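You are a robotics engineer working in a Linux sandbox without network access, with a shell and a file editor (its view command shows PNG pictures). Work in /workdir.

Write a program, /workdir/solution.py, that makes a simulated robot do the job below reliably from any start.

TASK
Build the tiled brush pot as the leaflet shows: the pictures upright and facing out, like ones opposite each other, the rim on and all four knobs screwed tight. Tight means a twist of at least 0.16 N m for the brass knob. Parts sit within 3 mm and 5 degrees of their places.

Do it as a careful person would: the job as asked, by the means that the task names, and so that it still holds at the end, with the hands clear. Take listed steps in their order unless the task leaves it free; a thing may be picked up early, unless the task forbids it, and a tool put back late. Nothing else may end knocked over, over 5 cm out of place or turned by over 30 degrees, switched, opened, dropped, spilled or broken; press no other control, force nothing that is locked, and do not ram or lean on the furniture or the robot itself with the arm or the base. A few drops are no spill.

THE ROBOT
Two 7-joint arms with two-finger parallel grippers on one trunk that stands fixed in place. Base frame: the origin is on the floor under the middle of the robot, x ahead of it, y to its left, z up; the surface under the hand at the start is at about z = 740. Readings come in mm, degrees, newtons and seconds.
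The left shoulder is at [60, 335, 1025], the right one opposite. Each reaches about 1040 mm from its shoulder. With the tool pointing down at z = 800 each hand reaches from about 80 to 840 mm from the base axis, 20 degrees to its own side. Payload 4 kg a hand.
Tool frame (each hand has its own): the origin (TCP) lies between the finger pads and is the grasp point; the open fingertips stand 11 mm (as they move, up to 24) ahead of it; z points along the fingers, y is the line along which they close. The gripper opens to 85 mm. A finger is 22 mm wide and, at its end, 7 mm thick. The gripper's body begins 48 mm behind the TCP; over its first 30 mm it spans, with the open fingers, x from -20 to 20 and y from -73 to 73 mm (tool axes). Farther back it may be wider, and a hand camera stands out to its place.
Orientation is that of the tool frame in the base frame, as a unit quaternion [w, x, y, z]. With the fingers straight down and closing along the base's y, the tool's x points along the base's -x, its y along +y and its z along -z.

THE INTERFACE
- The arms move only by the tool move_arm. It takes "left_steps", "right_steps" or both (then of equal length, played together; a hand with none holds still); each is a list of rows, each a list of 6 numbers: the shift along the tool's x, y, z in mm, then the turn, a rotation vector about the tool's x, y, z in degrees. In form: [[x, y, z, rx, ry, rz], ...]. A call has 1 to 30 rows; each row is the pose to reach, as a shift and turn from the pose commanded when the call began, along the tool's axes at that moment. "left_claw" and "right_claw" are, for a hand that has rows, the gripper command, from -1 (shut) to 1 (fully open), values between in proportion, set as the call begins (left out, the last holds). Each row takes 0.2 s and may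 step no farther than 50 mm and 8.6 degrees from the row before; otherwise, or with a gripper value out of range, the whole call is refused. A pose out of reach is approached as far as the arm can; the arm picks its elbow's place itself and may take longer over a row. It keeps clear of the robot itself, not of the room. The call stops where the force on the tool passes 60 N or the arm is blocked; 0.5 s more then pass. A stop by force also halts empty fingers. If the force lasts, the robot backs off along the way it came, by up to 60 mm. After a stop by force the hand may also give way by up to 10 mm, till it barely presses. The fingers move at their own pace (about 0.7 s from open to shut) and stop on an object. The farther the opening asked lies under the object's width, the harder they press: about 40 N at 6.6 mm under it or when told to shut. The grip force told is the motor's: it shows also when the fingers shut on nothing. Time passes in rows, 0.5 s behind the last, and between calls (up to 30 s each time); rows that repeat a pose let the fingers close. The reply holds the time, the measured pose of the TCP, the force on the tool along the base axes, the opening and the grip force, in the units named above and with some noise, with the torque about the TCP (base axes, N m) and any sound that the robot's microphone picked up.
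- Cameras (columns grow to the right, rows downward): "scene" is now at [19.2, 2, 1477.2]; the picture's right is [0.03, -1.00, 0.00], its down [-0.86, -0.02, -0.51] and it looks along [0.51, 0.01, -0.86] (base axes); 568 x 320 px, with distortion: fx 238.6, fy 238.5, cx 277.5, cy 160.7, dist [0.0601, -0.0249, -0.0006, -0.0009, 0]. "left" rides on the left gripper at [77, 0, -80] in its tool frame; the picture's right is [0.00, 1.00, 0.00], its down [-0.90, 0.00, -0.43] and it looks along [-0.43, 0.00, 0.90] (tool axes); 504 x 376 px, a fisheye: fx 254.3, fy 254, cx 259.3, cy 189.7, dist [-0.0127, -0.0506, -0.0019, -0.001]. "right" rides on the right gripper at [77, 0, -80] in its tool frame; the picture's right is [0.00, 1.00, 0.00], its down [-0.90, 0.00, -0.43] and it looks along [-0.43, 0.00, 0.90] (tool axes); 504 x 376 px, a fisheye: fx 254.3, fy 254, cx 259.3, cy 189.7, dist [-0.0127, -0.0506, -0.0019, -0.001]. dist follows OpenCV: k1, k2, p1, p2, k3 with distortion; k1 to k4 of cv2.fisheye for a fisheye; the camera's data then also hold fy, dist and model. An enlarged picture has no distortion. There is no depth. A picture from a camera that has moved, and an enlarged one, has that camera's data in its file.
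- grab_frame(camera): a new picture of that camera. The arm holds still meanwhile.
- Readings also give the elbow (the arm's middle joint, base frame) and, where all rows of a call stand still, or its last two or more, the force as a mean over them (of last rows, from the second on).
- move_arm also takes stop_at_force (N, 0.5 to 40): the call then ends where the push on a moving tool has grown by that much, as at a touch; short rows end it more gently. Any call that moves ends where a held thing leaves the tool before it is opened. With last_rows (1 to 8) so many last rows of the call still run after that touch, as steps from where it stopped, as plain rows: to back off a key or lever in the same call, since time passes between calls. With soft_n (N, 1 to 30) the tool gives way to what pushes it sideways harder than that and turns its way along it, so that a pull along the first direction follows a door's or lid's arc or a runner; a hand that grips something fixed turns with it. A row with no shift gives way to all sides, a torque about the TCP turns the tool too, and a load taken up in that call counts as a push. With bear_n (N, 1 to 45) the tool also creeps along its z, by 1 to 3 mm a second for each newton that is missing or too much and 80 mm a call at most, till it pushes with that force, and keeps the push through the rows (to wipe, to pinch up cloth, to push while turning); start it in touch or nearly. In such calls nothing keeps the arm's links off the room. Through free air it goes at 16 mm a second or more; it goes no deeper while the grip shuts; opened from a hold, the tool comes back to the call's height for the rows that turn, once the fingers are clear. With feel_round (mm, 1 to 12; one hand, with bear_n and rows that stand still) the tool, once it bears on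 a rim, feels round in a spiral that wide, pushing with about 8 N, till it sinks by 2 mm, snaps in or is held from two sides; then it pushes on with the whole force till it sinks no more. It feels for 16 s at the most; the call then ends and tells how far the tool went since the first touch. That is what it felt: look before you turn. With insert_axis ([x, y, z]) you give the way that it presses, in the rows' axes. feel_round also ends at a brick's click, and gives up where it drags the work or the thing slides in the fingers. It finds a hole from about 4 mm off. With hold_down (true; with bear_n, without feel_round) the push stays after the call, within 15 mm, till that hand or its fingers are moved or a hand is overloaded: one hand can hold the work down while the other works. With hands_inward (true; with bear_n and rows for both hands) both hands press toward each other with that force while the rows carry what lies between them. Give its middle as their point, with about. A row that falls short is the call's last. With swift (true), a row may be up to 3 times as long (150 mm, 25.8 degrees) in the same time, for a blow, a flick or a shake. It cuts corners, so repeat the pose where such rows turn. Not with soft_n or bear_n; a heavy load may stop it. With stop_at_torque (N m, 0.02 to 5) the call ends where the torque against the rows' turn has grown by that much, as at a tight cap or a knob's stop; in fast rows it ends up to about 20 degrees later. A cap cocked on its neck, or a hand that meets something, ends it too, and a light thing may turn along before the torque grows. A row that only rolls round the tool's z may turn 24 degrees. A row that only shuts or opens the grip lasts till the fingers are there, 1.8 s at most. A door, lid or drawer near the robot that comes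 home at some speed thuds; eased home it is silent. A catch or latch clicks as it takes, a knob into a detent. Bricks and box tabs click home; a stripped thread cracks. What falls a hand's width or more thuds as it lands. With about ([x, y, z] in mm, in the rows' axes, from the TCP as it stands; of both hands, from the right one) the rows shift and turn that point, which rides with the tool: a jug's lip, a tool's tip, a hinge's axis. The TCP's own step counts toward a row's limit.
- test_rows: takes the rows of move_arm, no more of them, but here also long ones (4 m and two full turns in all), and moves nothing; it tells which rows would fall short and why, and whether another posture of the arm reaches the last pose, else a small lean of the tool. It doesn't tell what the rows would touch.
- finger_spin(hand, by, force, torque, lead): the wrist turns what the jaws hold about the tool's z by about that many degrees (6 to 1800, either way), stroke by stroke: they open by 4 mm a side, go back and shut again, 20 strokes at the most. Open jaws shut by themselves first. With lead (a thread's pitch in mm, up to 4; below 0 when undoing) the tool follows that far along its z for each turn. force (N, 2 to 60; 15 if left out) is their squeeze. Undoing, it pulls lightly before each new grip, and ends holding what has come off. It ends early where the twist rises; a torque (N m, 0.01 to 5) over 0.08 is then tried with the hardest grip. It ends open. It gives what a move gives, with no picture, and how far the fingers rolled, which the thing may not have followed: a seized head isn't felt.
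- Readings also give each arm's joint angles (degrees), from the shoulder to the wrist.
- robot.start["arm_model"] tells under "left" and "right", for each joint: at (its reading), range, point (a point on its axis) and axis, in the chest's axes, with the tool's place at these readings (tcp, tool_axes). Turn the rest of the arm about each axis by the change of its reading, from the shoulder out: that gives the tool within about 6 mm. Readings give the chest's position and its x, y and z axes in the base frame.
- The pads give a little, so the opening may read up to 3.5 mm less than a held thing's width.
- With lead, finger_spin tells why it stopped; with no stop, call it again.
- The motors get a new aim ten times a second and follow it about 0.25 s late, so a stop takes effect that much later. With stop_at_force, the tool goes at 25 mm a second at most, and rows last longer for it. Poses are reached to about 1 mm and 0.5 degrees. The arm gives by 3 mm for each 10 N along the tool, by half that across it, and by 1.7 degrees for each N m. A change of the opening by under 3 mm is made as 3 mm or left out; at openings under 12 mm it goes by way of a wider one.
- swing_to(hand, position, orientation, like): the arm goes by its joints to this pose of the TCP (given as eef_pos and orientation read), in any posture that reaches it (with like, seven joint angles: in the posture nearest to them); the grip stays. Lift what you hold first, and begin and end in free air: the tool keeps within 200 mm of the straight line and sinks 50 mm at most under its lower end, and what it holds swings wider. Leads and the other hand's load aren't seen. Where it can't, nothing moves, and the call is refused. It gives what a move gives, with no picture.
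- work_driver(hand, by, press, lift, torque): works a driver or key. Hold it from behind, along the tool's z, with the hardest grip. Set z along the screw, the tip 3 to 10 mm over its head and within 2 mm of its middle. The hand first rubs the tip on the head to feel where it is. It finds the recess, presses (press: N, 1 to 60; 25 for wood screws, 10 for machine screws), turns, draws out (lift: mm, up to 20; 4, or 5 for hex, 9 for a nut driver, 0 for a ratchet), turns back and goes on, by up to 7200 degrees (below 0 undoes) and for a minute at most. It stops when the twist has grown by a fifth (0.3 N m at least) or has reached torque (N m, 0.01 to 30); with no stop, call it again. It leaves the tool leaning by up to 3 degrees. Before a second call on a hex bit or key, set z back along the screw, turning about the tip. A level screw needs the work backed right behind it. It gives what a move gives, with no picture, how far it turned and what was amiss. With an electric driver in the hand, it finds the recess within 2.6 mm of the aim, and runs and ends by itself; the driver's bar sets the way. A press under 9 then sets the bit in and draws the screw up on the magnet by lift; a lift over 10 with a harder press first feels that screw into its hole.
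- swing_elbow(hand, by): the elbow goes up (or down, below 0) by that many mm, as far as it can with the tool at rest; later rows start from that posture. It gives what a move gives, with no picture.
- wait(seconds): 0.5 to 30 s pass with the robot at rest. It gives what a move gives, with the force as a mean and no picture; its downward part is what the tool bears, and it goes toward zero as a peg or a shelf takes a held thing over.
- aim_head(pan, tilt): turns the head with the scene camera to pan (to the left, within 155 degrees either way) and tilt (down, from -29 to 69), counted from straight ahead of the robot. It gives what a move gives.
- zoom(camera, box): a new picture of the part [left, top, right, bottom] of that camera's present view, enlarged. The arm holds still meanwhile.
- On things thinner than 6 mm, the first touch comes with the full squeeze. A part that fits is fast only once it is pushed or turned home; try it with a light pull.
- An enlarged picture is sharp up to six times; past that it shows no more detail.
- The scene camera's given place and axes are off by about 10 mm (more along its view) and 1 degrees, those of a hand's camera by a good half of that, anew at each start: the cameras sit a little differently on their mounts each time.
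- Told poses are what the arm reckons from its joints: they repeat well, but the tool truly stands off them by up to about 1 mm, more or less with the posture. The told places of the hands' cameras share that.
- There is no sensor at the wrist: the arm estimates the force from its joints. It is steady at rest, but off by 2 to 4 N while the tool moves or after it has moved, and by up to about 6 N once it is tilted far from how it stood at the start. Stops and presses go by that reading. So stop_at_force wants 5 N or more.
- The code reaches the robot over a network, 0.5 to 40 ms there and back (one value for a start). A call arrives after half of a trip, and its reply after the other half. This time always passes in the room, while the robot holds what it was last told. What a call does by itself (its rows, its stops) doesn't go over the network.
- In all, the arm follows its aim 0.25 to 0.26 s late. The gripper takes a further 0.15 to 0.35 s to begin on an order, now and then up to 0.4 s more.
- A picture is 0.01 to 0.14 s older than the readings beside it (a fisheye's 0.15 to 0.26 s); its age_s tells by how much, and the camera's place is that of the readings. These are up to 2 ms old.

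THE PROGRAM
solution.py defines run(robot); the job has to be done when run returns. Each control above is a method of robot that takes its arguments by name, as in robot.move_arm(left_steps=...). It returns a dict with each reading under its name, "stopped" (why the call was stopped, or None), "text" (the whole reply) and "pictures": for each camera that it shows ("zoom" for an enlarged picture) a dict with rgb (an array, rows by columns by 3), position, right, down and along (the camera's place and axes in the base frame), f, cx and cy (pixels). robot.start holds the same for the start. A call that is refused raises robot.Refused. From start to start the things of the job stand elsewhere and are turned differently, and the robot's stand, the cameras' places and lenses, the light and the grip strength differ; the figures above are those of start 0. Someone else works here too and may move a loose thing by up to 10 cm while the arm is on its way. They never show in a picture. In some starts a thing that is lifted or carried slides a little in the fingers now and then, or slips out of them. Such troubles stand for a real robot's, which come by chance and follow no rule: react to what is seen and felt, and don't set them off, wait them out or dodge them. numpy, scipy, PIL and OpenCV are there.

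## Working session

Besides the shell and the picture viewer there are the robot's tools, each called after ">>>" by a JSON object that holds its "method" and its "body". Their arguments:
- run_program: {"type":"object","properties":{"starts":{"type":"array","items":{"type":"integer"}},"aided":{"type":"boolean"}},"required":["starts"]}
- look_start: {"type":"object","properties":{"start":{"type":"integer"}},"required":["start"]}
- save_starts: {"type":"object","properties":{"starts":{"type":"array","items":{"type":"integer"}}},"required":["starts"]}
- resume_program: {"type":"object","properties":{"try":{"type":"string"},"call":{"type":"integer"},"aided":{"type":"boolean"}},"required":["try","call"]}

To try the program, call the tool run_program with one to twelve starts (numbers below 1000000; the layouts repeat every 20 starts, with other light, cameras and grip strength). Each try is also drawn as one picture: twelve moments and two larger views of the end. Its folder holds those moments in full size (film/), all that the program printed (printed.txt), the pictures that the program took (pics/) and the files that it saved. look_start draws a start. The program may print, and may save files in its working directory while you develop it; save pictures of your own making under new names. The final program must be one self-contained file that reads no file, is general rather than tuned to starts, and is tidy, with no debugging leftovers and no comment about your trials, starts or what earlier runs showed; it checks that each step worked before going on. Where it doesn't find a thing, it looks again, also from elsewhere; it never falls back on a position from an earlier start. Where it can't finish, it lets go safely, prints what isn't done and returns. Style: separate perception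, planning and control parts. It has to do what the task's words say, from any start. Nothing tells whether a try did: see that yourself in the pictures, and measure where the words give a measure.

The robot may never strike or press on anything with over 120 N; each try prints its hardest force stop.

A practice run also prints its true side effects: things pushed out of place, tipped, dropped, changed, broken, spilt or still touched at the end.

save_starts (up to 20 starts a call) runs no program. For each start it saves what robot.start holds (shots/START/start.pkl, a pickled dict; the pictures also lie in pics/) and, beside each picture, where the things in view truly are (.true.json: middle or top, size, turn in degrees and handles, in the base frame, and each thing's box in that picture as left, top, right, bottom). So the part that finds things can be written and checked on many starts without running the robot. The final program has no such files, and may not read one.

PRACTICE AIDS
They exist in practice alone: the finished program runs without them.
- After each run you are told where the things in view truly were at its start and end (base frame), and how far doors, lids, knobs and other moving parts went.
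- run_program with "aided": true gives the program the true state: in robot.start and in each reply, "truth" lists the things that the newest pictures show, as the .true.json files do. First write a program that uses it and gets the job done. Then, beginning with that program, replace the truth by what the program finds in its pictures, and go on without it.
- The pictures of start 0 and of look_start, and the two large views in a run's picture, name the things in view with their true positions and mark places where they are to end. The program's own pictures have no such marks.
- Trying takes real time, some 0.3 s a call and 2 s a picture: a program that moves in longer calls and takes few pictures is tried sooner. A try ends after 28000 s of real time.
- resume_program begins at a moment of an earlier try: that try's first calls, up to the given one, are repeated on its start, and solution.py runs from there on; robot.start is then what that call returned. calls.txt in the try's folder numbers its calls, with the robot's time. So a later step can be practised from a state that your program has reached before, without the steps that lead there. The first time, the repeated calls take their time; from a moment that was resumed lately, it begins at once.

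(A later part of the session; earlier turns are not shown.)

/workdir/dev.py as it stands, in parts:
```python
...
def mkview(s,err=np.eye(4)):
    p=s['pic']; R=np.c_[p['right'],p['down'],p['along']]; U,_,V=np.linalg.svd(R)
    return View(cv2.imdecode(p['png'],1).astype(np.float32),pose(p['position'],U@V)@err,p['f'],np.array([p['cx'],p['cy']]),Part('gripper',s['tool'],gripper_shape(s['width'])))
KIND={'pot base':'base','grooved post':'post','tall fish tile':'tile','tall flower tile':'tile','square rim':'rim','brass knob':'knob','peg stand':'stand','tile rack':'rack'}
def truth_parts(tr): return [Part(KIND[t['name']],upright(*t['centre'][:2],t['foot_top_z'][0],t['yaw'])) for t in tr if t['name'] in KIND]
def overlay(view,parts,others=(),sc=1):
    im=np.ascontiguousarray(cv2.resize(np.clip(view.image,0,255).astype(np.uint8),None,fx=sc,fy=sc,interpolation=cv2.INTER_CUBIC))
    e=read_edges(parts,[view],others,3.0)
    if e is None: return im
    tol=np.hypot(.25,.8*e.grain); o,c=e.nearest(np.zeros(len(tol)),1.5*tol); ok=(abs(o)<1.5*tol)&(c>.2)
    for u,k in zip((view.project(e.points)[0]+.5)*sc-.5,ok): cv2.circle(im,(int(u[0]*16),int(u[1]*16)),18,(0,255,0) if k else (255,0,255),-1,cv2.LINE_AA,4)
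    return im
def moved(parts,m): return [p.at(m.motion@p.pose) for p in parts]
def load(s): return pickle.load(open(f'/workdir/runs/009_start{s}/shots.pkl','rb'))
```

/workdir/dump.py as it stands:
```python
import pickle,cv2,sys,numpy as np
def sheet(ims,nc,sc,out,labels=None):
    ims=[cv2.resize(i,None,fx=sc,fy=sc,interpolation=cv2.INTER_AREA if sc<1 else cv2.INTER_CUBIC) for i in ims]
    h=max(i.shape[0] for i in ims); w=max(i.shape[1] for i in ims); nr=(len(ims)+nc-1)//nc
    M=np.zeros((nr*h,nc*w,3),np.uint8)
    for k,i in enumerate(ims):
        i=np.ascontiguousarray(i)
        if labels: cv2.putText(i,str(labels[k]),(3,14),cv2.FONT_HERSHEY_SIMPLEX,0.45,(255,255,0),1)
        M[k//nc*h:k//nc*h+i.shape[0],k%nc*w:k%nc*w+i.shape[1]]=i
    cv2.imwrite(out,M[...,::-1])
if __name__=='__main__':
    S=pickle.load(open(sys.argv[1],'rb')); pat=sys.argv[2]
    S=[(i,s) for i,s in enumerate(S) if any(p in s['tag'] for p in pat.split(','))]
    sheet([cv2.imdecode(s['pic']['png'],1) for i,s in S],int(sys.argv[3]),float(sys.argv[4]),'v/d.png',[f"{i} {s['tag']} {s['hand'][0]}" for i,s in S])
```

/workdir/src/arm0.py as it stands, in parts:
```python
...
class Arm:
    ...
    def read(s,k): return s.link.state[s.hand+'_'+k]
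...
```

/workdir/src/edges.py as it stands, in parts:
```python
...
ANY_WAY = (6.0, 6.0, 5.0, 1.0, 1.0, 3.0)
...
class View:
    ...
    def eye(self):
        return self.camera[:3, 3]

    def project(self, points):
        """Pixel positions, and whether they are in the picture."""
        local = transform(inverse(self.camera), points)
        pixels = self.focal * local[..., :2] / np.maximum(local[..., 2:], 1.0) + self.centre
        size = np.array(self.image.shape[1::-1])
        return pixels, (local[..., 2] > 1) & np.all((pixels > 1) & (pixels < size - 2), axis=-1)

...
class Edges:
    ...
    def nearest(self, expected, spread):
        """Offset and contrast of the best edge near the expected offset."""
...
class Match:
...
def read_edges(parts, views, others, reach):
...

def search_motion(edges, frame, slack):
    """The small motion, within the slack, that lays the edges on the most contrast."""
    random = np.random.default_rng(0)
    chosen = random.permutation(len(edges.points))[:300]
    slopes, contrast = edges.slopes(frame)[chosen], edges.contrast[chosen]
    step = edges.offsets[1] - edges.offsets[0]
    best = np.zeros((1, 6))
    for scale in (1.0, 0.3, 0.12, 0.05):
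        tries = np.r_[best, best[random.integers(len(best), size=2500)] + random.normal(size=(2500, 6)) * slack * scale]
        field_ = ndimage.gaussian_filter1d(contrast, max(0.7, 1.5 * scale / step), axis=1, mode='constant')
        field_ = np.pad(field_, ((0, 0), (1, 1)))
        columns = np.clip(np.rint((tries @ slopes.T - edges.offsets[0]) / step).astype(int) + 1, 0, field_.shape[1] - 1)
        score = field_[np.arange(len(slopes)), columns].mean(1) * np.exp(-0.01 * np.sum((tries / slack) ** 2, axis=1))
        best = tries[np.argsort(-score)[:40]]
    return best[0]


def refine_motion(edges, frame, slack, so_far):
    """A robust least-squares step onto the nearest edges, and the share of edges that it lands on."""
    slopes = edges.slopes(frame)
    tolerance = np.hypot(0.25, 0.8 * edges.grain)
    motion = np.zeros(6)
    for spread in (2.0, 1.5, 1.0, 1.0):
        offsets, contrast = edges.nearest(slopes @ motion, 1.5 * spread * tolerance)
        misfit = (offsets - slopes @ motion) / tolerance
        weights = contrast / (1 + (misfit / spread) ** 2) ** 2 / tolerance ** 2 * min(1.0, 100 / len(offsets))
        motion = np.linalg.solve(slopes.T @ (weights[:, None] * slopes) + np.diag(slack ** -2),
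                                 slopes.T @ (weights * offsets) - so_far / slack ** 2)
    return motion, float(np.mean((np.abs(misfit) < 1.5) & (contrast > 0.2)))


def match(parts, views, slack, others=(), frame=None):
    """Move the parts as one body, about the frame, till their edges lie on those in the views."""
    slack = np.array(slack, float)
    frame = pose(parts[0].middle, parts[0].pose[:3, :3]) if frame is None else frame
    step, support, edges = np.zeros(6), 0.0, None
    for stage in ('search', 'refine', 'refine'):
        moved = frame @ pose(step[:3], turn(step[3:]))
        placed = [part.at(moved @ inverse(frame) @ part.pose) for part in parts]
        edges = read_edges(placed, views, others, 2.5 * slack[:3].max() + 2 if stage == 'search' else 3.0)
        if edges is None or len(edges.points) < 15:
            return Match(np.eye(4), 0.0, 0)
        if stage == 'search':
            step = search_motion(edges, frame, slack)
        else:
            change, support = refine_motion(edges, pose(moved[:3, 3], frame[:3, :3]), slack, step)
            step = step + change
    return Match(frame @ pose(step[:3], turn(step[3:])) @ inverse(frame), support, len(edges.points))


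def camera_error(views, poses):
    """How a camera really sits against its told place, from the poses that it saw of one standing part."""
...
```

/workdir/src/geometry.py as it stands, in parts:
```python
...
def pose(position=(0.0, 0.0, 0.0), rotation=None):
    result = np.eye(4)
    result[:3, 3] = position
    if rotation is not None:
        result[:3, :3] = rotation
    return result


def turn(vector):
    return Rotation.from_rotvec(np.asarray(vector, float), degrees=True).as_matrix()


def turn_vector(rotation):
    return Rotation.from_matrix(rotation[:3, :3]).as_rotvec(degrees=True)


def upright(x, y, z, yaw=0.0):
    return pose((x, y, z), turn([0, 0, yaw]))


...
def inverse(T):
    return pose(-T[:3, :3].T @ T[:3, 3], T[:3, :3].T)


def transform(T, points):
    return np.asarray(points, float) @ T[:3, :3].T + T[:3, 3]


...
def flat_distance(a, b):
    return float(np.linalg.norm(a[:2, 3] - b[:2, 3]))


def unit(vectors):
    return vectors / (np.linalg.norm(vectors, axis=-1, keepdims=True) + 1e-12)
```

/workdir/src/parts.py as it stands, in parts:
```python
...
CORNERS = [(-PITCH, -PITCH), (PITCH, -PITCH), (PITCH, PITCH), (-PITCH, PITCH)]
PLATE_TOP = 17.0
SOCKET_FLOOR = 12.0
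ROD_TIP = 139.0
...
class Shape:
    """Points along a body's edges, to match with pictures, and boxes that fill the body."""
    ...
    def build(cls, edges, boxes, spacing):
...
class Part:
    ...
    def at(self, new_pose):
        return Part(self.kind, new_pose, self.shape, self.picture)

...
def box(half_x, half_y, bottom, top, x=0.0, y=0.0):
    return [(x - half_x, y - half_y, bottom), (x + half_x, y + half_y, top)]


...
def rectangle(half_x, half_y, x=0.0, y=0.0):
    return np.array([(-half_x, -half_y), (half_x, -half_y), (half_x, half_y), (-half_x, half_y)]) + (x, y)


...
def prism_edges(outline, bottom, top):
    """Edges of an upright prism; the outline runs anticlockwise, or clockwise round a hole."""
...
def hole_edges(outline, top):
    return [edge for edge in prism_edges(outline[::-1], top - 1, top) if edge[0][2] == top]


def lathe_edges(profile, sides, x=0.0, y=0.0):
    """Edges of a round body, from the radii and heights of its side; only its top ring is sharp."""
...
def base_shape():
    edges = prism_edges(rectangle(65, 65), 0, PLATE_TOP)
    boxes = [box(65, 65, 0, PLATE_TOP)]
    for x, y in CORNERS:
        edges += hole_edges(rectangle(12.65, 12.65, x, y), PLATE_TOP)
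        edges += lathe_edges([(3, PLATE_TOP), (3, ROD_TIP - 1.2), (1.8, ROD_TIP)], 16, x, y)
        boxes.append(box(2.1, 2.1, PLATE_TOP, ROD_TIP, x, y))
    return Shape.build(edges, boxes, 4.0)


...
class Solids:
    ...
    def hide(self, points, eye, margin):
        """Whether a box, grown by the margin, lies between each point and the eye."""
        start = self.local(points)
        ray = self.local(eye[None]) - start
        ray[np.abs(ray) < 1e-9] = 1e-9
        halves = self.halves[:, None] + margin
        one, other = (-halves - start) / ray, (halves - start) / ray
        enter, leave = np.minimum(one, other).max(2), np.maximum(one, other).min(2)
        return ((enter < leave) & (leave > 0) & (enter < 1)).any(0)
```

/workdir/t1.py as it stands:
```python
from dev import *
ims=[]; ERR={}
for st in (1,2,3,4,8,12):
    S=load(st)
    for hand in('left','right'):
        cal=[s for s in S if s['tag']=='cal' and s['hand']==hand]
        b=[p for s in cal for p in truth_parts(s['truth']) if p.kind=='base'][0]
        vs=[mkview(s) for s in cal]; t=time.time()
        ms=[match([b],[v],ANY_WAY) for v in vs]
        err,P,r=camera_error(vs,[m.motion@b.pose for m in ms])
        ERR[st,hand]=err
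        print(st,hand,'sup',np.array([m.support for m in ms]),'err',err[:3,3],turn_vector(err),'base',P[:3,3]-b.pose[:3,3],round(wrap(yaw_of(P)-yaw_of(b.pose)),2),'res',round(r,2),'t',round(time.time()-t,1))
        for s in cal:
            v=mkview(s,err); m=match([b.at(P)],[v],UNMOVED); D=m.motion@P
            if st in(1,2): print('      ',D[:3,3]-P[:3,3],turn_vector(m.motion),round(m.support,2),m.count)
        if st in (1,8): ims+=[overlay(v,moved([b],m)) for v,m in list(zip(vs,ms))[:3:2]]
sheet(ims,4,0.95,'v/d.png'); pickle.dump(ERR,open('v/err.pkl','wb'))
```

View /workdir/v/d.png

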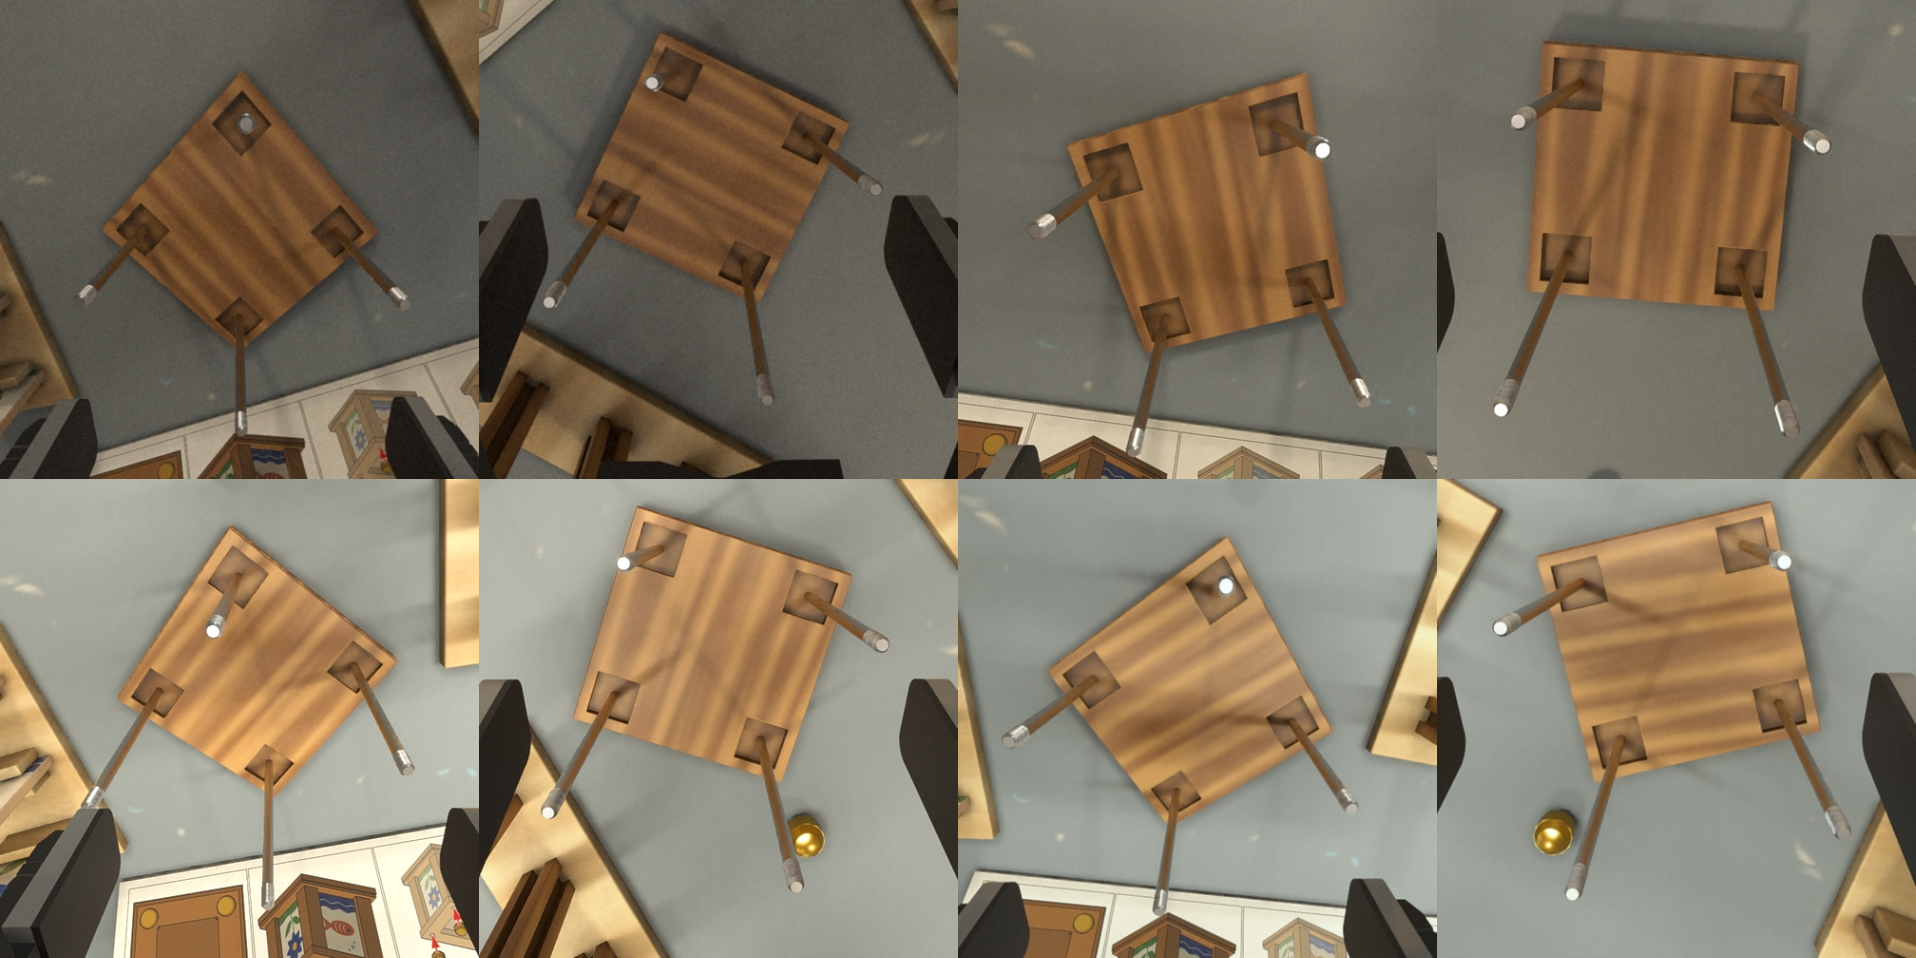

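```bash
cd /workdir; python - <<'E'
import re
s=open('src/parts.py').read()
s=s.replace("(leave > 0) & (enter < 1)","(leave > 0) & (leave < 1)")
s=s.replace("""        edges += lathe_edges([(3, PLATE_TOP), (3, ROD_TIP - 1.2), (1.8, ROD_TIP)], 16, x, y)
""","""        edges += lathe_edges([(3, ROD_TIP - 9), (3, ROD_TIP - 6), (3, ROD_TIP - 3), (3, ROD_TIP - 1), (2, ROD_TIP)], 20, x, y)
""")
open('src/parts.py','w').write(s)
E
cat >> t1.py <<'E'
ims=[]
for st,k in((1,1),(8,6),(3,2),(12,7)):
    S=load(st); s=[s for s in S if s['tag']=='cal'][k]; b=[p for p in truth_parts(s['truth']) if p.kind=='base'][0]
    v=mkview(s,ERR[st,s['hand']]); m=match([b],[v],ANY_WAY); b=moved([b],m)[0]; o=overlay(v,[b],sc=6)
    for c in CORNERS:
        u=(v.project(transform(b.pose,[*c,136]))[0]*6).astype(int); ims.append(cv2.getRectSubPix(o,(220,220),(float(u[0]),float(u[1]))))
sheet(ims,8,1,'v/d1.png')
E
python t1.py
```

```text
1 left sup [0.85 0.81 0.71 0.67 0.77] err [-0.33  0.6  -6.56] [0.05 0.17 0.71] base [ 0.73  0.25 -0.01] -0.29 res 0.71 t 0.5
       [ 0.14 -0.15  0.21] [-0.01  0.01  0.05] 0.83 366
       [-0.61 -0.13 -0.17] [-0.    0.03 -0.12] 0.72 391
       [0.03 0.27 0.17] [0.03 0.03 0.07] 0.7 317
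       [0.11 0.09 0.32] [-0.01  0.02 -0.  ] 0.67 396
       [-0.3   0.21 -0.17] [-0.01  0.02  0.05] 0.68 391
1 right sup [0.77 0.76 0.75 0.71 0.81] err [ 1.   -5.71 -8.32] [ 0.07 -0.06 -0.67] base [ 0.84  0.88 -0.01] 0.59 res 1.5 t 0.5
       [-0.89 -0.24  0.18] [-0.01  0.07 -0.02] 0.81 397
       [-0.42  0.01 -0.16] [0.04 0.   0.28] 0.73 393
       [-0.41 -0.    0.08] [ 0.01  0.   -0.03] 0.74 396
       [-0.02  0.05  1.09] [-0.02  0.   -0.04] 0.7 399
       [ 0.07  0.82 -0.5 ] [0.03 0.04 0.01] 0.8 427
2 left sup [0.7  0.76 0.69 0.63 0.81] err [-0.47  0.3  -4.77] [0.19 0.23 0.62] base [ 0.2   1.07 -0.  ] 0.1 res 1.53 t 0.4
       [-0.53 -0.07  0.06] [ 0.01 -0.    0.  ] 0.74 355
       [ 0.22  0.3  -0.37] [-0.01 -0.   -0.16] 0.77 393
       [-0.38  0.03  0.33] [-0.   -0.02  0.01] 0.8 349
       [0.04 0.23 0.37] [ 0.05 -0.    0.01] 0.72 395
       [-0.05 -0.59 -0.69] [0.   0.   0.05] 0.8 429
2 right sup [0.75 0.72 0.7  0.74 0.81] err [-9.12  6.15 -1.81] [ 0.42 -0.22  0.53] base [ 0.28 -1.13 -0.07] -0.2 res 1.36 t 0.4
       [-0.61  0.24  0.04] [ 0.03 -0.02  0.03] 0.73 358
       [ 0.17  0.81 -0.18] [-0.03 -0.03  0.01] 0.72 396
       [-0.09  0.13  0.13] [ 0.02 -0.02  0.08] 0.74 285
       [ 0.64 -0.42  0.61] [-0.04 -0.03  0.02] 0.69 399
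       [0.2  0.12 0.04] [ 0.04 -0.01 -0.04] 0.81 392
3 left sup [0.75 0.72 0.73 0.7  0.79] err [ 1.31 -2.95 -7.55] [-0.4   0.17 -0.4 ] base [ 0.46 -0.04 -0.  ] 0.37 res 0.95 t 0.4
3 right sup [0.77 0.84 0.74 0.71 0.82] err [ 0.21  2.53 -7.31] [-0.34  0.53  0.51] base [-0.33  1.25 -0.05] 0.24 res 1.17 t 0.4
4 left sup [0.84 0.66 0.65 0.7  0.79] err [-0.9   1.16 -8.15] [-0.26 -0.44 -0.03] base [-0.2  -0.38  0.  ] -0.41 res 1.11 t 0.4
4 right sup [0.73 0.72 0.73 0.66 0.81] err [ 5.71  1.62 -5.27] [0.46 0.38 0.  ] base [ 0.07 -1.55 -0.04] 0.01 res 1.2 t 0.4
8 left sup [0.73 0.75 0.78 0.81 0.73] err [-1.14  0.83 -2.91] [-0.04  0.13  0.18] base [ 0.09 -0.33 -0.02] 0.2 res 1.09 t 0.4
8 right sup [0.78 0.78 0.8  0.73 0.77] err [ 5.67  2.86 -1.39] [-0.06  0.39  0.07] base [ 0.36 -1.95 -0.03] 0.76 res 1.03 t 0.4
12 left sup [0.84 0.77 0.81 0.75 0.77] err [-0.61  2.51 -2.75] [ 0.11  0.36 -0.19] base [ 0.5   0.33 -0.07] 0.61 res 1.65 t 0.4
12 right sup [0.74 0.73 0.78 0.76 0.8 ] err [ 6.21 -2.4   5.57] [0.09 0.59 0.19] base [-0.97 -0.58  0.02] 0.58 res 1.53 t 0.4
```

View /workdir/v/d1.png

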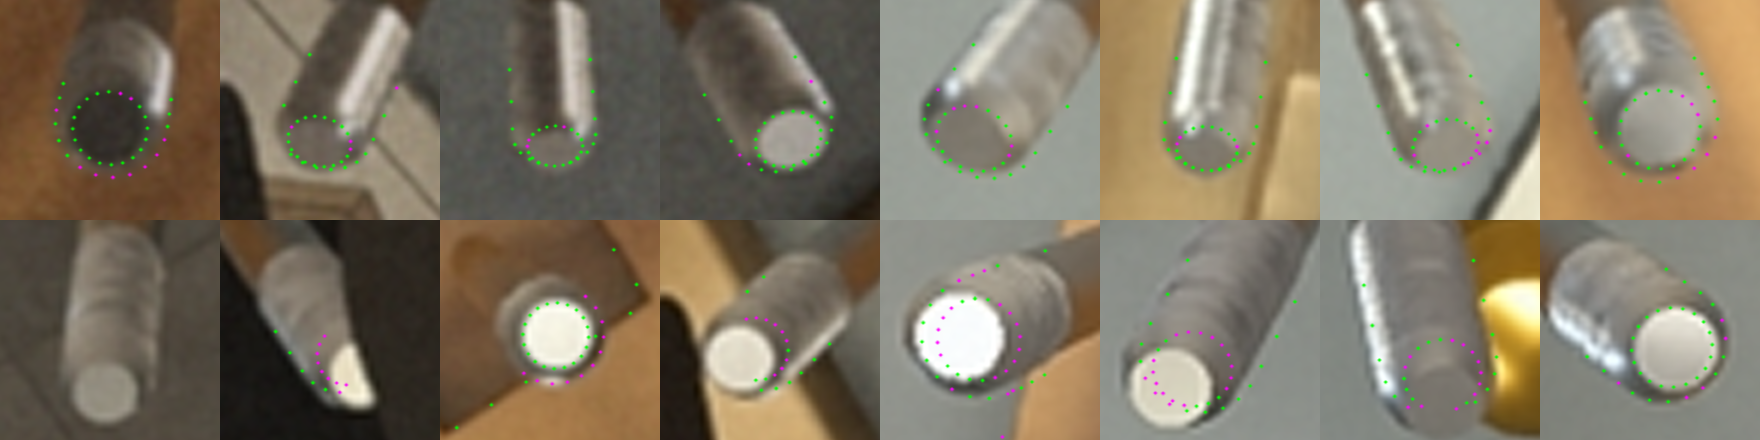

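```bash
cd /workdir; python - <<'E'
s=open('src/edges.py').read()
a=s.index('def search_motion'); b=s.index('def refine_motion')
s=s[:a]+'''def search_motion(edges, frame, slack, so_far, scales):
    """The motion, within the slack, that lays the edges on the most contrast; searched ever more finely."""
    random = np.random.default_rng(0)
    chosen = random.permutation(len(edges.points))[:400]
    slopes, contrast = edges.slopes(frame)[chosen], edges.contrast[chosen]
    step = edges.offsets[1] - edges.offsets[0]
    best = np.zeros((1, 6))
    for scale in scales:
        spread = np.linalg.inv(6 * slopes.T @ slopes / len(slopes) / scale ** 2 + np.diag(slack ** -2))
        tries = best[random.integers(len(best), size=2000)] + random.multivariate_normal(np.zeros(6), spread, 2000)
        tries = np.r_[best, tries]
        smooth = ndimage.gaussian_filter1d(contrast, max(0.7, min(1.5, 0.25 * scale) / step), axis=1, mode='constant')
        smooth = np.pad(smooth, ((0, 0), (1, 1)))
        columns = np.clip(np.rint((tries @ slopes.T - edges.offsets[0]) / step).astype(int) + 1, 0, smooth.shape[1] - 1)
        likelihood = np.exp(-0.01 * np.sum(((so_far + tries) / slack) ** 2, axis=1))
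        best = tries[np.argsort(-smooth[np.arange(len(slopes)), columns].mean(1) * likelihood)[:30]]
    return best[0]


'''+s[b:]
a=s.index("    for stage in ('search'"); b=s.index("    return Match(frame @")
s=s[:a]+'''    for reach, scales in ((2.5 * slack[:3].max() + 2, (30, 3, 1.5, 0.8)), (3.5, (1.2, 0.8, 0.5, 0.25)), (2.5, None)):
        moved = frame @ pose(step[:3], turn(step[3:]))
        edges = read_edges([part.at(moved @ inverse(frame) @ part.pose) for part in parts], views, others, reach)
        if edges is None or len(edges.points) < 15:
            return Match(np.eye(4), 0.0, 0)
        pivot = pose(moved[:3, 3], frame[:3, :3])
        if scales:
            step = step + search_motion(edges, pivot, slack, step, scales)
        else:
            change, support = refine_motion(edges, pivot, slack, step)
            step = step + change
'''+s[b:]
s=s.replace("for spread in (2.0, 1.5, 1.0, 1.0):","for spread in (1.5, 1.0, 1.0):")
open('src/edges.py','w').write(s)
s=open('src/parts.py').read()
s=s.replace("""        edges += lathe_edges([(3, ROD_TIP - 9), (3, ROD_TIP - 6), (3, ROD_TIP - 3), (3, ROD_TIP - 1), (2, ROD_TIP)], 20, x, y)
""","""        edges += lathe_edges([(2.85, ROD_TIP - depth) for depth in range(11, 0, -2)] + [(1.9, ROD_TIP)], 20, x, y)
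""")
open('src/parts.py','w').write(s)
E
cat > t2.py <<'E'
from dev import *
import dev
def base_shape(tip,top,half=65,sock=12.65,r=2.85,fl=1.9):
    edges = prism_edges(rectangle(half, half), 0, top)
    boxes = [box(half, half, 0, top)]
    for x, y in CORNERS:
        edges += hole_edges(rectangle(sock, sock, x, y), top)
        edges += lathe_edges([(r, tip - depth) for depth in range(11, 0, -2)] + [(fl, tip)], 20, x, y)
        boxes.append(box(2.1, 2.1, top, tip, x, y))
    return Shape.build(edges, boxes, 4.0)
D=[]
for st in (1,2,3,4,8,12):
    S=load(st)
    for hand in('left','right'):
        cal=[s for s in S if s['tag']=='cal' and s['hand']==hand]
        D.append((st,hand,[p for s in cal for p in truth_parts(s['truth']) if p.kind=='base'][0],[mkview(s) for s in cal]))
def run(**k):
    sh=base_shape(**k); out=[]; rows=[];rhs=[]
    for st,hand,b,vs in D:
        b=Part('base',b.pose,sh); ms=[match([b],[v],ANY_WAY) for v in vs]
        err,P,r=camera_error(vs,[m.motion@b.pose for m in ms]); out.append([r,np.mean([m.support for m in ms]),err[2,3]])
        for v,m in zip(vs,ms):
            p=moved([b],m)[0]; e=read_edges([p],[v],(),2.5); tol=np.hypot(.25,.8*e.grain); o,c=e.nearest(np.zeros(len(tol)),1.5*tol)
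            L=transform(inverse(p.pose),e.points); N=e.normals@p.pose[:3,:3]; ctr=np.sign(L[:,:2])*45; d=L[:,:2]-ctr
            tip=L[:,2]>100; outer=np.abs(L[:,:2]).max(1)>60; top=(abs(L[:,2]-k['top'])<.01); flat=L[:,2]>k['tip']-.01
            def ax(q): return np.where(abs(q)>=abs(q).max(1,keepdims=True)-1e-6,np.sign(q),0)
            rad=(unit(d)*N[:,:2]).sum(1)
            G=np.c_[tip*N[:,2],top*N[:,2],(outer&top)*(ax(L[:,:2])*N[:,:2]).sum(1),(outer&~top)*(ax(L[:,:2])*N[:,:2]).sum(1),(top&~outer)*(ax(d)*N[:,:2]).sum(1),(tip&~flat)*rad,flat*rad]
            w=np.sqrt(c/(1+(o/tol)**2)**2)/tol; J=e.slopes(p.pose)*w[:,None]; Q=np.linalg.qr(J)[0]; G=G*w[:,None]; y=o*w
            rows.append(G-Q@(Q.T@G)); rhs.append(y-Q@(Q.T@y))
    A=np.concatenate(rows); y=np.concatenate(rhs)
    print(k,np.mean(out,0).round(3),'d tip,top,half,halfbottom,sock,r,fl',np.linalg.solve(A.T@A+np.eye(7)*20,A.T@y))
run(tip=139,top=17); run(tip=139,top=16.5); run(tip=138.5,top=17); run(tip=139.5,top=17); run(tip=139,top=17.5)
E
python t2.py
```

```text
{'tip': 139, 'top': 17} [ 0.9   0.75 -3.04] d tip,top,half,halfbottom,sock,r,fl [-0.16 -0.17 -0.34 -0.32 -0.   -0.    0.04]
{'tip': 139, 'top': 16.5} [ 0.73  0.78 -2.65] d tip,top,half,halfbottom,sock,r,fl [-0.29 -0.14 -0.37 -0.33 -0.    0.    0.05]
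{'tip': 138.5, 'top': 17} [ 1.23  0.73 -3.02] d tip,top,half,halfbottom,sock,r,fl [ 0.02 -0.02 -0.32 -0.29 -0.01 -0.01  0.04]
{'tip': 139.5, 'top': 17} [ 0.57  0.78 -3.15] d tip,top,half,halfbottom,sock,r,fl [-0.31 -0.17 -0.39 -0.35  0.    0.    0.05]
{'tip': 139, 'top': 17.5} [ 1.18  0.73 -3.42] d tip,top,half,halfbottom,sock,r,fl [ 0.   -0.04 -0.32 -0.31 -0.01 -0.01  0.04]
```

```bash
cd /workdir; sed -i '$d' t2.py; cat >> t2.py <<'E'
for tip,top in((139,17),(139,16.5),(139,16),(139.4,17),(139.4,16.5),(139.4,16),(140,16)): run(tip=tip,top=top,half=64.65,fl=1.95)
E
python t2.py; grep -h -i -E "tile|rim|post" runs/006_start0/printed.txt | tail -12 | cut -c1-200; ls runs/006_start0
```

```text
{'tip': 139, 'top': 17, 'half': 64.65, 'fl': 1.95} [ 0.55  0.87 -2.74] d tip,top,half,halfbottom,sock,r,fl [-0.17 -0.31 -0.31 -0.14 -0.    0.01  0.02]
{'tip': 139, 'top': 16.5, 'half': 64.65, 'fl': 1.95} [ 0.5   0.89 -2.58] d tip,top,half,halfbottom,sock,r,fl [-0.26 -0.13 -0.33 -0.14 -0.    0.01  0.02]
{'tip': 139, 'top': 16, 'half': 64.65, 'fl': 1.95} [ 0.51  0.9  -2.47] d tip,top,half,halfbottom,sock,r,fl [-0.33  0.09 -0.36 -0.14  0.    0.01  0.02]
{'tip': 139.4, 'top': 17, 'half': 64.65, 'fl': 1.95} [ 0.55  0.89 -2.98] d tip,top,half,halfbottom,sock,r,fl [-0.3  -0.22 -0.33 -0.15 -0.    0.01  0.02]
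{'tip': 139.4, 'top': 16.5, 'half': 64.65, 'fl': 1.95} [ 0.5   0.91 -2.82] d tip,top,half,halfbottom,sock,r,fl [-0.41 -0.06 -0.35 -0.13  0.    0.01  0.02]
{'tip': 139.4, 'top': 16, 'half': 64.65, 'fl': 1.95} [ 0.54  0.91 -2.76] d tip,top,half,halfbottom,sock,r,fl [-0.46  0.2  -0.38 -0.15  0.    0.01  0.01]
{'tip': 140, 'top': 16, 'half': 64.65, 'fl': 1.95} [ 0.53  0.92 -3.28] d tip,top,half,halfbottom,sock,r,fl [-0.52  0.52 -0.41 -0.24 -0.    0.02  0.01]
at post t 4.6 p [388.6 162.1 847.6] err [-0.4  0.1 -0.4] [-0.2  0.2 -0.1] F [-1.9, 1.6, -0.8] w 47.4 0.0
at post t 48.8 p [450.2 169.6 849.1] err [-0.8  1.6  1.1] [-0.6 -0.1  0. ] F [0.1, 1.3, -0.8] w 46.6 0.0
at post t 81.7 p [512.6 175.5 847. ] err [ 0.6  0.5 -1. ] [ 0.5  0.  -0.1] F [-2.3, 0.6, -0.6] w 47.4 0.1
at post t 103.8 p [574.6 180.3 848.4] err [ 0.6 -0.7  0.4] [-0.2 -0.   0.2] F [-0.8, 1.4, 0.1] w 46.6 0.1
at tile t 140.2 p [ 430.2 -214.7  845.8] err [-0.8  0.3 -0.2] [ 0.1 -0.1  0. ] F [-0.2, -2.7, -1.4] w 29.6 0.0
at tile t 163.2 p [ 554.7 -214.8  845.6] err [-0.3  0.2 -0.4] [0.2 0.  0. ] F [1.7, -1.9, 1.1] w 30.0 0.0
at tile t 184.4 p [ 493.5 -214.4  845.9] err [ 0.5  0.6 -0.1] [ 0.  -0.5 -0.2] F [0.6, -0.6, -1.1] w 30.0 0.1
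at tile t 205.4 p [ 616.8 -215.   844.9] err [-0.2  0.  -1.1] [0.1 0.2 0.1] F [0.1, -1.9, 0.0] w 30.0 0.0
at rim t 251.4 p [463.1 329.8 764.7] err [-0.9  0.4 -0.3] [-0.2 -0.1  0.3] F [1.0, 0.5, 0.4] w 47.4 0.0
calls.txt
film
film.png
pics
printed.txt
shots.pkl
solution.py
```

```bash
cd /workdir; python - <<'E'
s=open('src/parts.py').read()
s=s.replace("PLATE_TOP = 17.0","PLATE_TOP = 16.4").replace("rectangle(65, 65), 0, PLATE_TOP","rectangle(64.4, 64.4), 0, PLATE_TOP").replace("box(65, 65, 0, PLATE_TOP)","box(64.4, 64.4, 0, PLATE_TOP)").replace("(1.9, ROD_TIP)","(2, ROD_TIP)")
open('src/parts.py','w').write(s)
E
python t1.py | grep -v '^   '
cat > t3.py <<'E'
from dev import *
ERR=pickle.load(open('v/err.pkl','rb')); want=sys.argv[1]; ims=[]; lab=[]; rng=np.random.default_rng(1)
for st in (1,2,3,4,8,12):
    S=load(st); cur=None
    for i,s in enumerate(S):
        if want not in s['tag'] or 'under' in s['tag']: continue
        v=mkview(s,ERR[st,s['hand']]); kind=[k for n,k in KIND.items() if s['tag'].startswith(n)][0]; stage=s['tag'].split()[-1]
        ps=truth_parts(s['truth']); cand=[p for p in ps if p.kind==kind]
        if not cand: continue
        p=min(cand,key=lambda p:np.linalg.norm(p.middle-s['tool'][:3,3])+3*flat_distance(p.pose,s['tool'])); others=[q for q in ps if q is not p]
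        if stage in('far','near'):
            g=p.at(p.pose@upright(*rng.normal(size=2)*2,0,rng.normal()*2)); m=match([g],[v],IN_HOLDER if kind in('post','tile') else ON_TABLE if kind=='rim' else (5,5,.7,.1,.1,12),others,frame=g.pose)
        else:
            g=p; m=match([g],[v],IN_FINGERS if kind!='knob' else (2.5,.6,4,.5,2,10),others if stage=='gripped' else (),frame=v.gripper.pose)
        q=moved([g],m)[0]; d=inverse(s['tool'])[:3,:3]
        if stage in sys.argv[2].split(','):
            print(st,i,stage,'d(tool axes)',d@(q.middle-p.middle),d@turn_vector(q.pose@inverse(p.pose)),'sup',round(m.support,2),m.count,'in hand',transform(inverse(s['tool']),q.pose[:3,3]))
            ims.append(overlay(v,[q],others if stage in('far','near','gripped') else ())); lab.append(f'{st} {i} {stage}')
k=max(1,len(ims)//8)
sheet(ims[::k][:8],4,0.95,'v/d.png',lab[::k])
E
python t3.py post near,held,hover
```

```text
1 left sup [0.93 0.91 0.96 0.93 0.96] err [-0.54  0.64 -6.15] [0.05 0.23 0.58] base [ 0.56  0.28 -0.02] -0.14 res 0.54 t 0.6
1 right sup [0.92 0.93 0.91 0.95 0.94] err [ 1.57 -6.47 -5.89] [-0.   -0.19 -0.26] base [0.63 1.22 0.03] 0.16 res 0.53 t 0.6
2 left sup [0.9  0.93 0.94 0.94 0.9 ] err [-0.48 -0.67 -2.28] [0.15 0.26 0.3 ] base [-0.11  0.7  -0.02] 0.38 res 0.45 t 0.6
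2 right sup [0.94 0.91 0.92 0.96 0.94] err [-9.92  5.8   1.08] [ 0.44 -0.04  0.36] base [ 0.42 -0.8  -0.02] -0.01 res 0.56 t 0.6
3 left sup [0.93 0.94 0.92 0.95 0.91] err [ 1.86 -3.58 -6.31] [-0.5   0.02 -0.18] base [ 0.46  0.05 -0.03] 0.13 res 0.46 t 0.6
3 right sup [0.9  0.91 0.84 0.97 0.95] err [-0.5   2.97 -5.97] [-0.23  0.68  0.43] base [-0.31  1.24 -0.02] 0.35 res 0.39 t 0.6
4 left sup [0.93 0.91 0.93 0.95 0.96] err [-1.06  1.09 -7.6 ] [-0.26 -0.37 -0.37] base [-0.41 -0.37  0.01] -0.05 res 0.43 t 0.6
4 right sup [0.89 0.87 0.9  0.94 0.94] err [ 5.67  1.26 -3.25] [0.45 0.4  0.14] base [ 0.04 -1.38  0.01] -0.11 res 0.44 t 0.6
8 left sup [0.89 0.94 0.95 0.92 0.95] err [-1.75  0.67 -1.51] [0.   0.28 0.04] base [ 0.1  -0.34 -0.03] 0.4 res 0.43 t 0.5
8 right sup [0.91 0.89 0.95 0.96 0.9 ] err [5.86 1.71 1.21] [-0.15  0.31  0.44] base [ 0.09 -1.73 -0.01] 0.37 res 0.55 t 0.6
12 left sup [0.94 0.89 0.92 0.87 0.9 ] err [-1.03  2.52 -1.55] [ 0.11  0.41 -0.1 ] base [ 0.45  0.41 -0.07] 0.56 res 0.56 t 0.6
12 right sup [0.94 0.92 0.91 0.94 0.91] err [ 5.66 -3.44  8.23] [0.04 0.66 0.24] base [-0.75 -0.06 -0.02] 0.51 res 0.82 t 0.6
1 19 near d(tool axes) [ 0.05 -0.16  0.73] [-0.1  -0.31  0.76] sup 0.7 197 in hand [  0.13  -0.85 172.02]
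1 21 held d(tool axes) [-1.22 -0.51  1.6 ] [-0.16 -0.12  0.1 ] sup 0.68 149 in hand [-1.11  0.38 98.1 ]
1 22 hover d(tool axes) [-1.06 -0.41  1.97] [-0.05  0.49  0.34] sup 0.63 152 in hand [-1.36  0.16 98.67]
1 26 near d(tool axes) [-0.04  0.08  0.71] [-0.1  -0.18 -0.09] sup 0.93 131 in hand [ -0.88  -0.54 171.12]
1 28 held d(tool axes) [ 0.2  -0.31  0.49] [-0.07  0.07  0.04] sup 1.0 97 in hand [ 0.28 -0.38 97.49]
1 29 hover d(tool axes) [-0.51 -0.11  0.32] [0.22 0.23 0.32] sup 0.98 97 in hand [ 0.11  0.13 97.22]
2 19 near d(tool axes) [-1.54 -0.22  0.43] [ 0.11 -0.51 -0.44] sup 0.68 197 in hand [ -1.68  -0.31 171.93]
2 21 held d(tool axes) [-2.1   0.25  0.89] [ 0.11  0.72 -0.17] sup 0.7 148 in hand [-0.46 -0.12 96.39]
2 22 hover d(tool axes) [-1.83 -0.34  0.51] [ 0.06  0.71 -0.16] sup 0.66 148 in hand [-0.7  -0.17 96.51]
2 26 near d(tool axes) [-1.54 -0.53  0.49] [ 0.15 -0.69 -0.58] sup 0.93 133 in hand [ -2.5   -1.25 171.58]
2 28 held d(tool axes) [-1.68  0.11  1.08] [-0.34  0.08 -0.08] sup 0.99 72 in hand [-1.86 -0.07 96.98]
2 29 hover d(tool axes) [-1.38  0.06  0.65] [-0.28  0.18  0.1 ] sup 1.0 72 in hand [-1.74  0.25 96.95]
3 19 near d(tool axes) [-0.9  -1.02  0.8 ] [ 0.07 -0.6   0.24] sup 0.65 197 in hand [ -1.14  -0.91 171.6 ]
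3 21 held d(tool axes) [-0.76 -0.14  1.05] [0.11 0.26 0.07] sup 0.57 157 in hand [-1.11 -1.12 97.55]
3 22 hover d(tool axes) [-1.1  -0.35  0.79] [0.15 0.33 0.01] sup 0.64 152 in hand [-1.3  -1.21 97.69]
3 26 near d(tool axes) [-0.35 -0.84  0.34] [ 0.08 -0.57  0.53] sup 0.95 133 in hand [  0.33  -2.12 171.04]
3 28 held d(tool axes) [-0.   -0.48  0.61] [ 0.35 -0.33  0.12] sup 1.0 94 in hand [-1.23 -1.2  96.81]
3 29 hover d(tool axes) [-0.54 -0.32  0.41] [0.39 0.16 0.05] sup 0.97 77 in hand [-1.42 -1.01 96.91]
4 19 near d(tool axes) [-0.39 -0.19  0.8 ] [ 0.11 -0.43  0.23] sup 0.63 197 in hand [ -0.4   -1.31 171.7 ]
4 21 held d(tool axes) [-0.51 -0.35  1.24] [0.15 0.37 0.02] sup 0.57 173 in hand [ 0.71 -0.17 96.94]
4 22 hover d(tool axes) [ 0.26 -0.09  1.3 ] [ 0.45 -0.16  0.02] sup 0.59 173 in hand [ 0.85 -0.03 97.1 ]
4 26 near d(tool axes) [ 0.01 -0.51  1.13] [ 0.14 -0.58  0.26] sup 0.95 132 in hand [ -0.86  -0.42 172.23]
4 28 held d(tool axes) [0.22 0.49 0.69] [0.38 0.53 0.22] sup 0.98 97 in hand [ 1.23 -0.33 97.29]
4 29 hover d(tool axes) [0.   0.41 0.39] [ 0.14 -0.04  0.16] sup 0.98 106 in hand [  0.49   0.02 100.99]
8 19 near d(tool axes) [-0.14 -0.47  0.54] [ 0.08 -0.25  0.37] sup 0.64 197 in hand [  0.22  -1.33 171.13]
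8 21 held d(tool axes) [-0.35  0.36  0.49] [0.49 0.91 0.12] sup 0.51 148 in hand [-0.34 -0.41 96.78]
8 22 hover d(tool axes) [-1.31  0.48  0.68] [ 0.31  0.32 -0.04] sup 0.56 167 in hand [-0.24  0.23 97.18]
8 26 near d(tool axes) [-0.8   0.2   0.31] [ 0.09 -0.29  0.22] sup 0.95 133 in hand [ -1.77   0.42 171.71]
8 28 held d(tool axes) [-0.89 -0.09  0.54] [-0.33 -0.25  0.12] sup 0.99 76 in hand [-0.58  0.84 97.64]
8 29 hover d(tool axes) [-0.69 -0.08  0.5 ] [-0.07  0.56  0.16] sup 0.97 76 in hand [-0.65  0.62 97.7 ]
12 19 near d(tool axes) [-1.41  0.22  0.15] [ 0.09 -0.39 -0.54] sup 0.64 198 in hand [ -1.21  -0.03 171.34]
12 21 held d(tool axes) [-1.44 -0.04 -0.39] [-0.48  0.15 -0.03] sup 0.56 170 in hand [-0.14  0.29 96.21]
12 24 near d(tool axes) [-0.75 -0.02  0.29] [ 0.08 -0.44  0.05] sup 0.93 134 in hand [ -0.38  -0.41 171.09]
12 26 held d(tool axes) [-0.88 -0.72  0.25] [ 0.3   0.18 -0.31] sup 0.98 100 in hand [ 1.41 -0.11 96.95]
```

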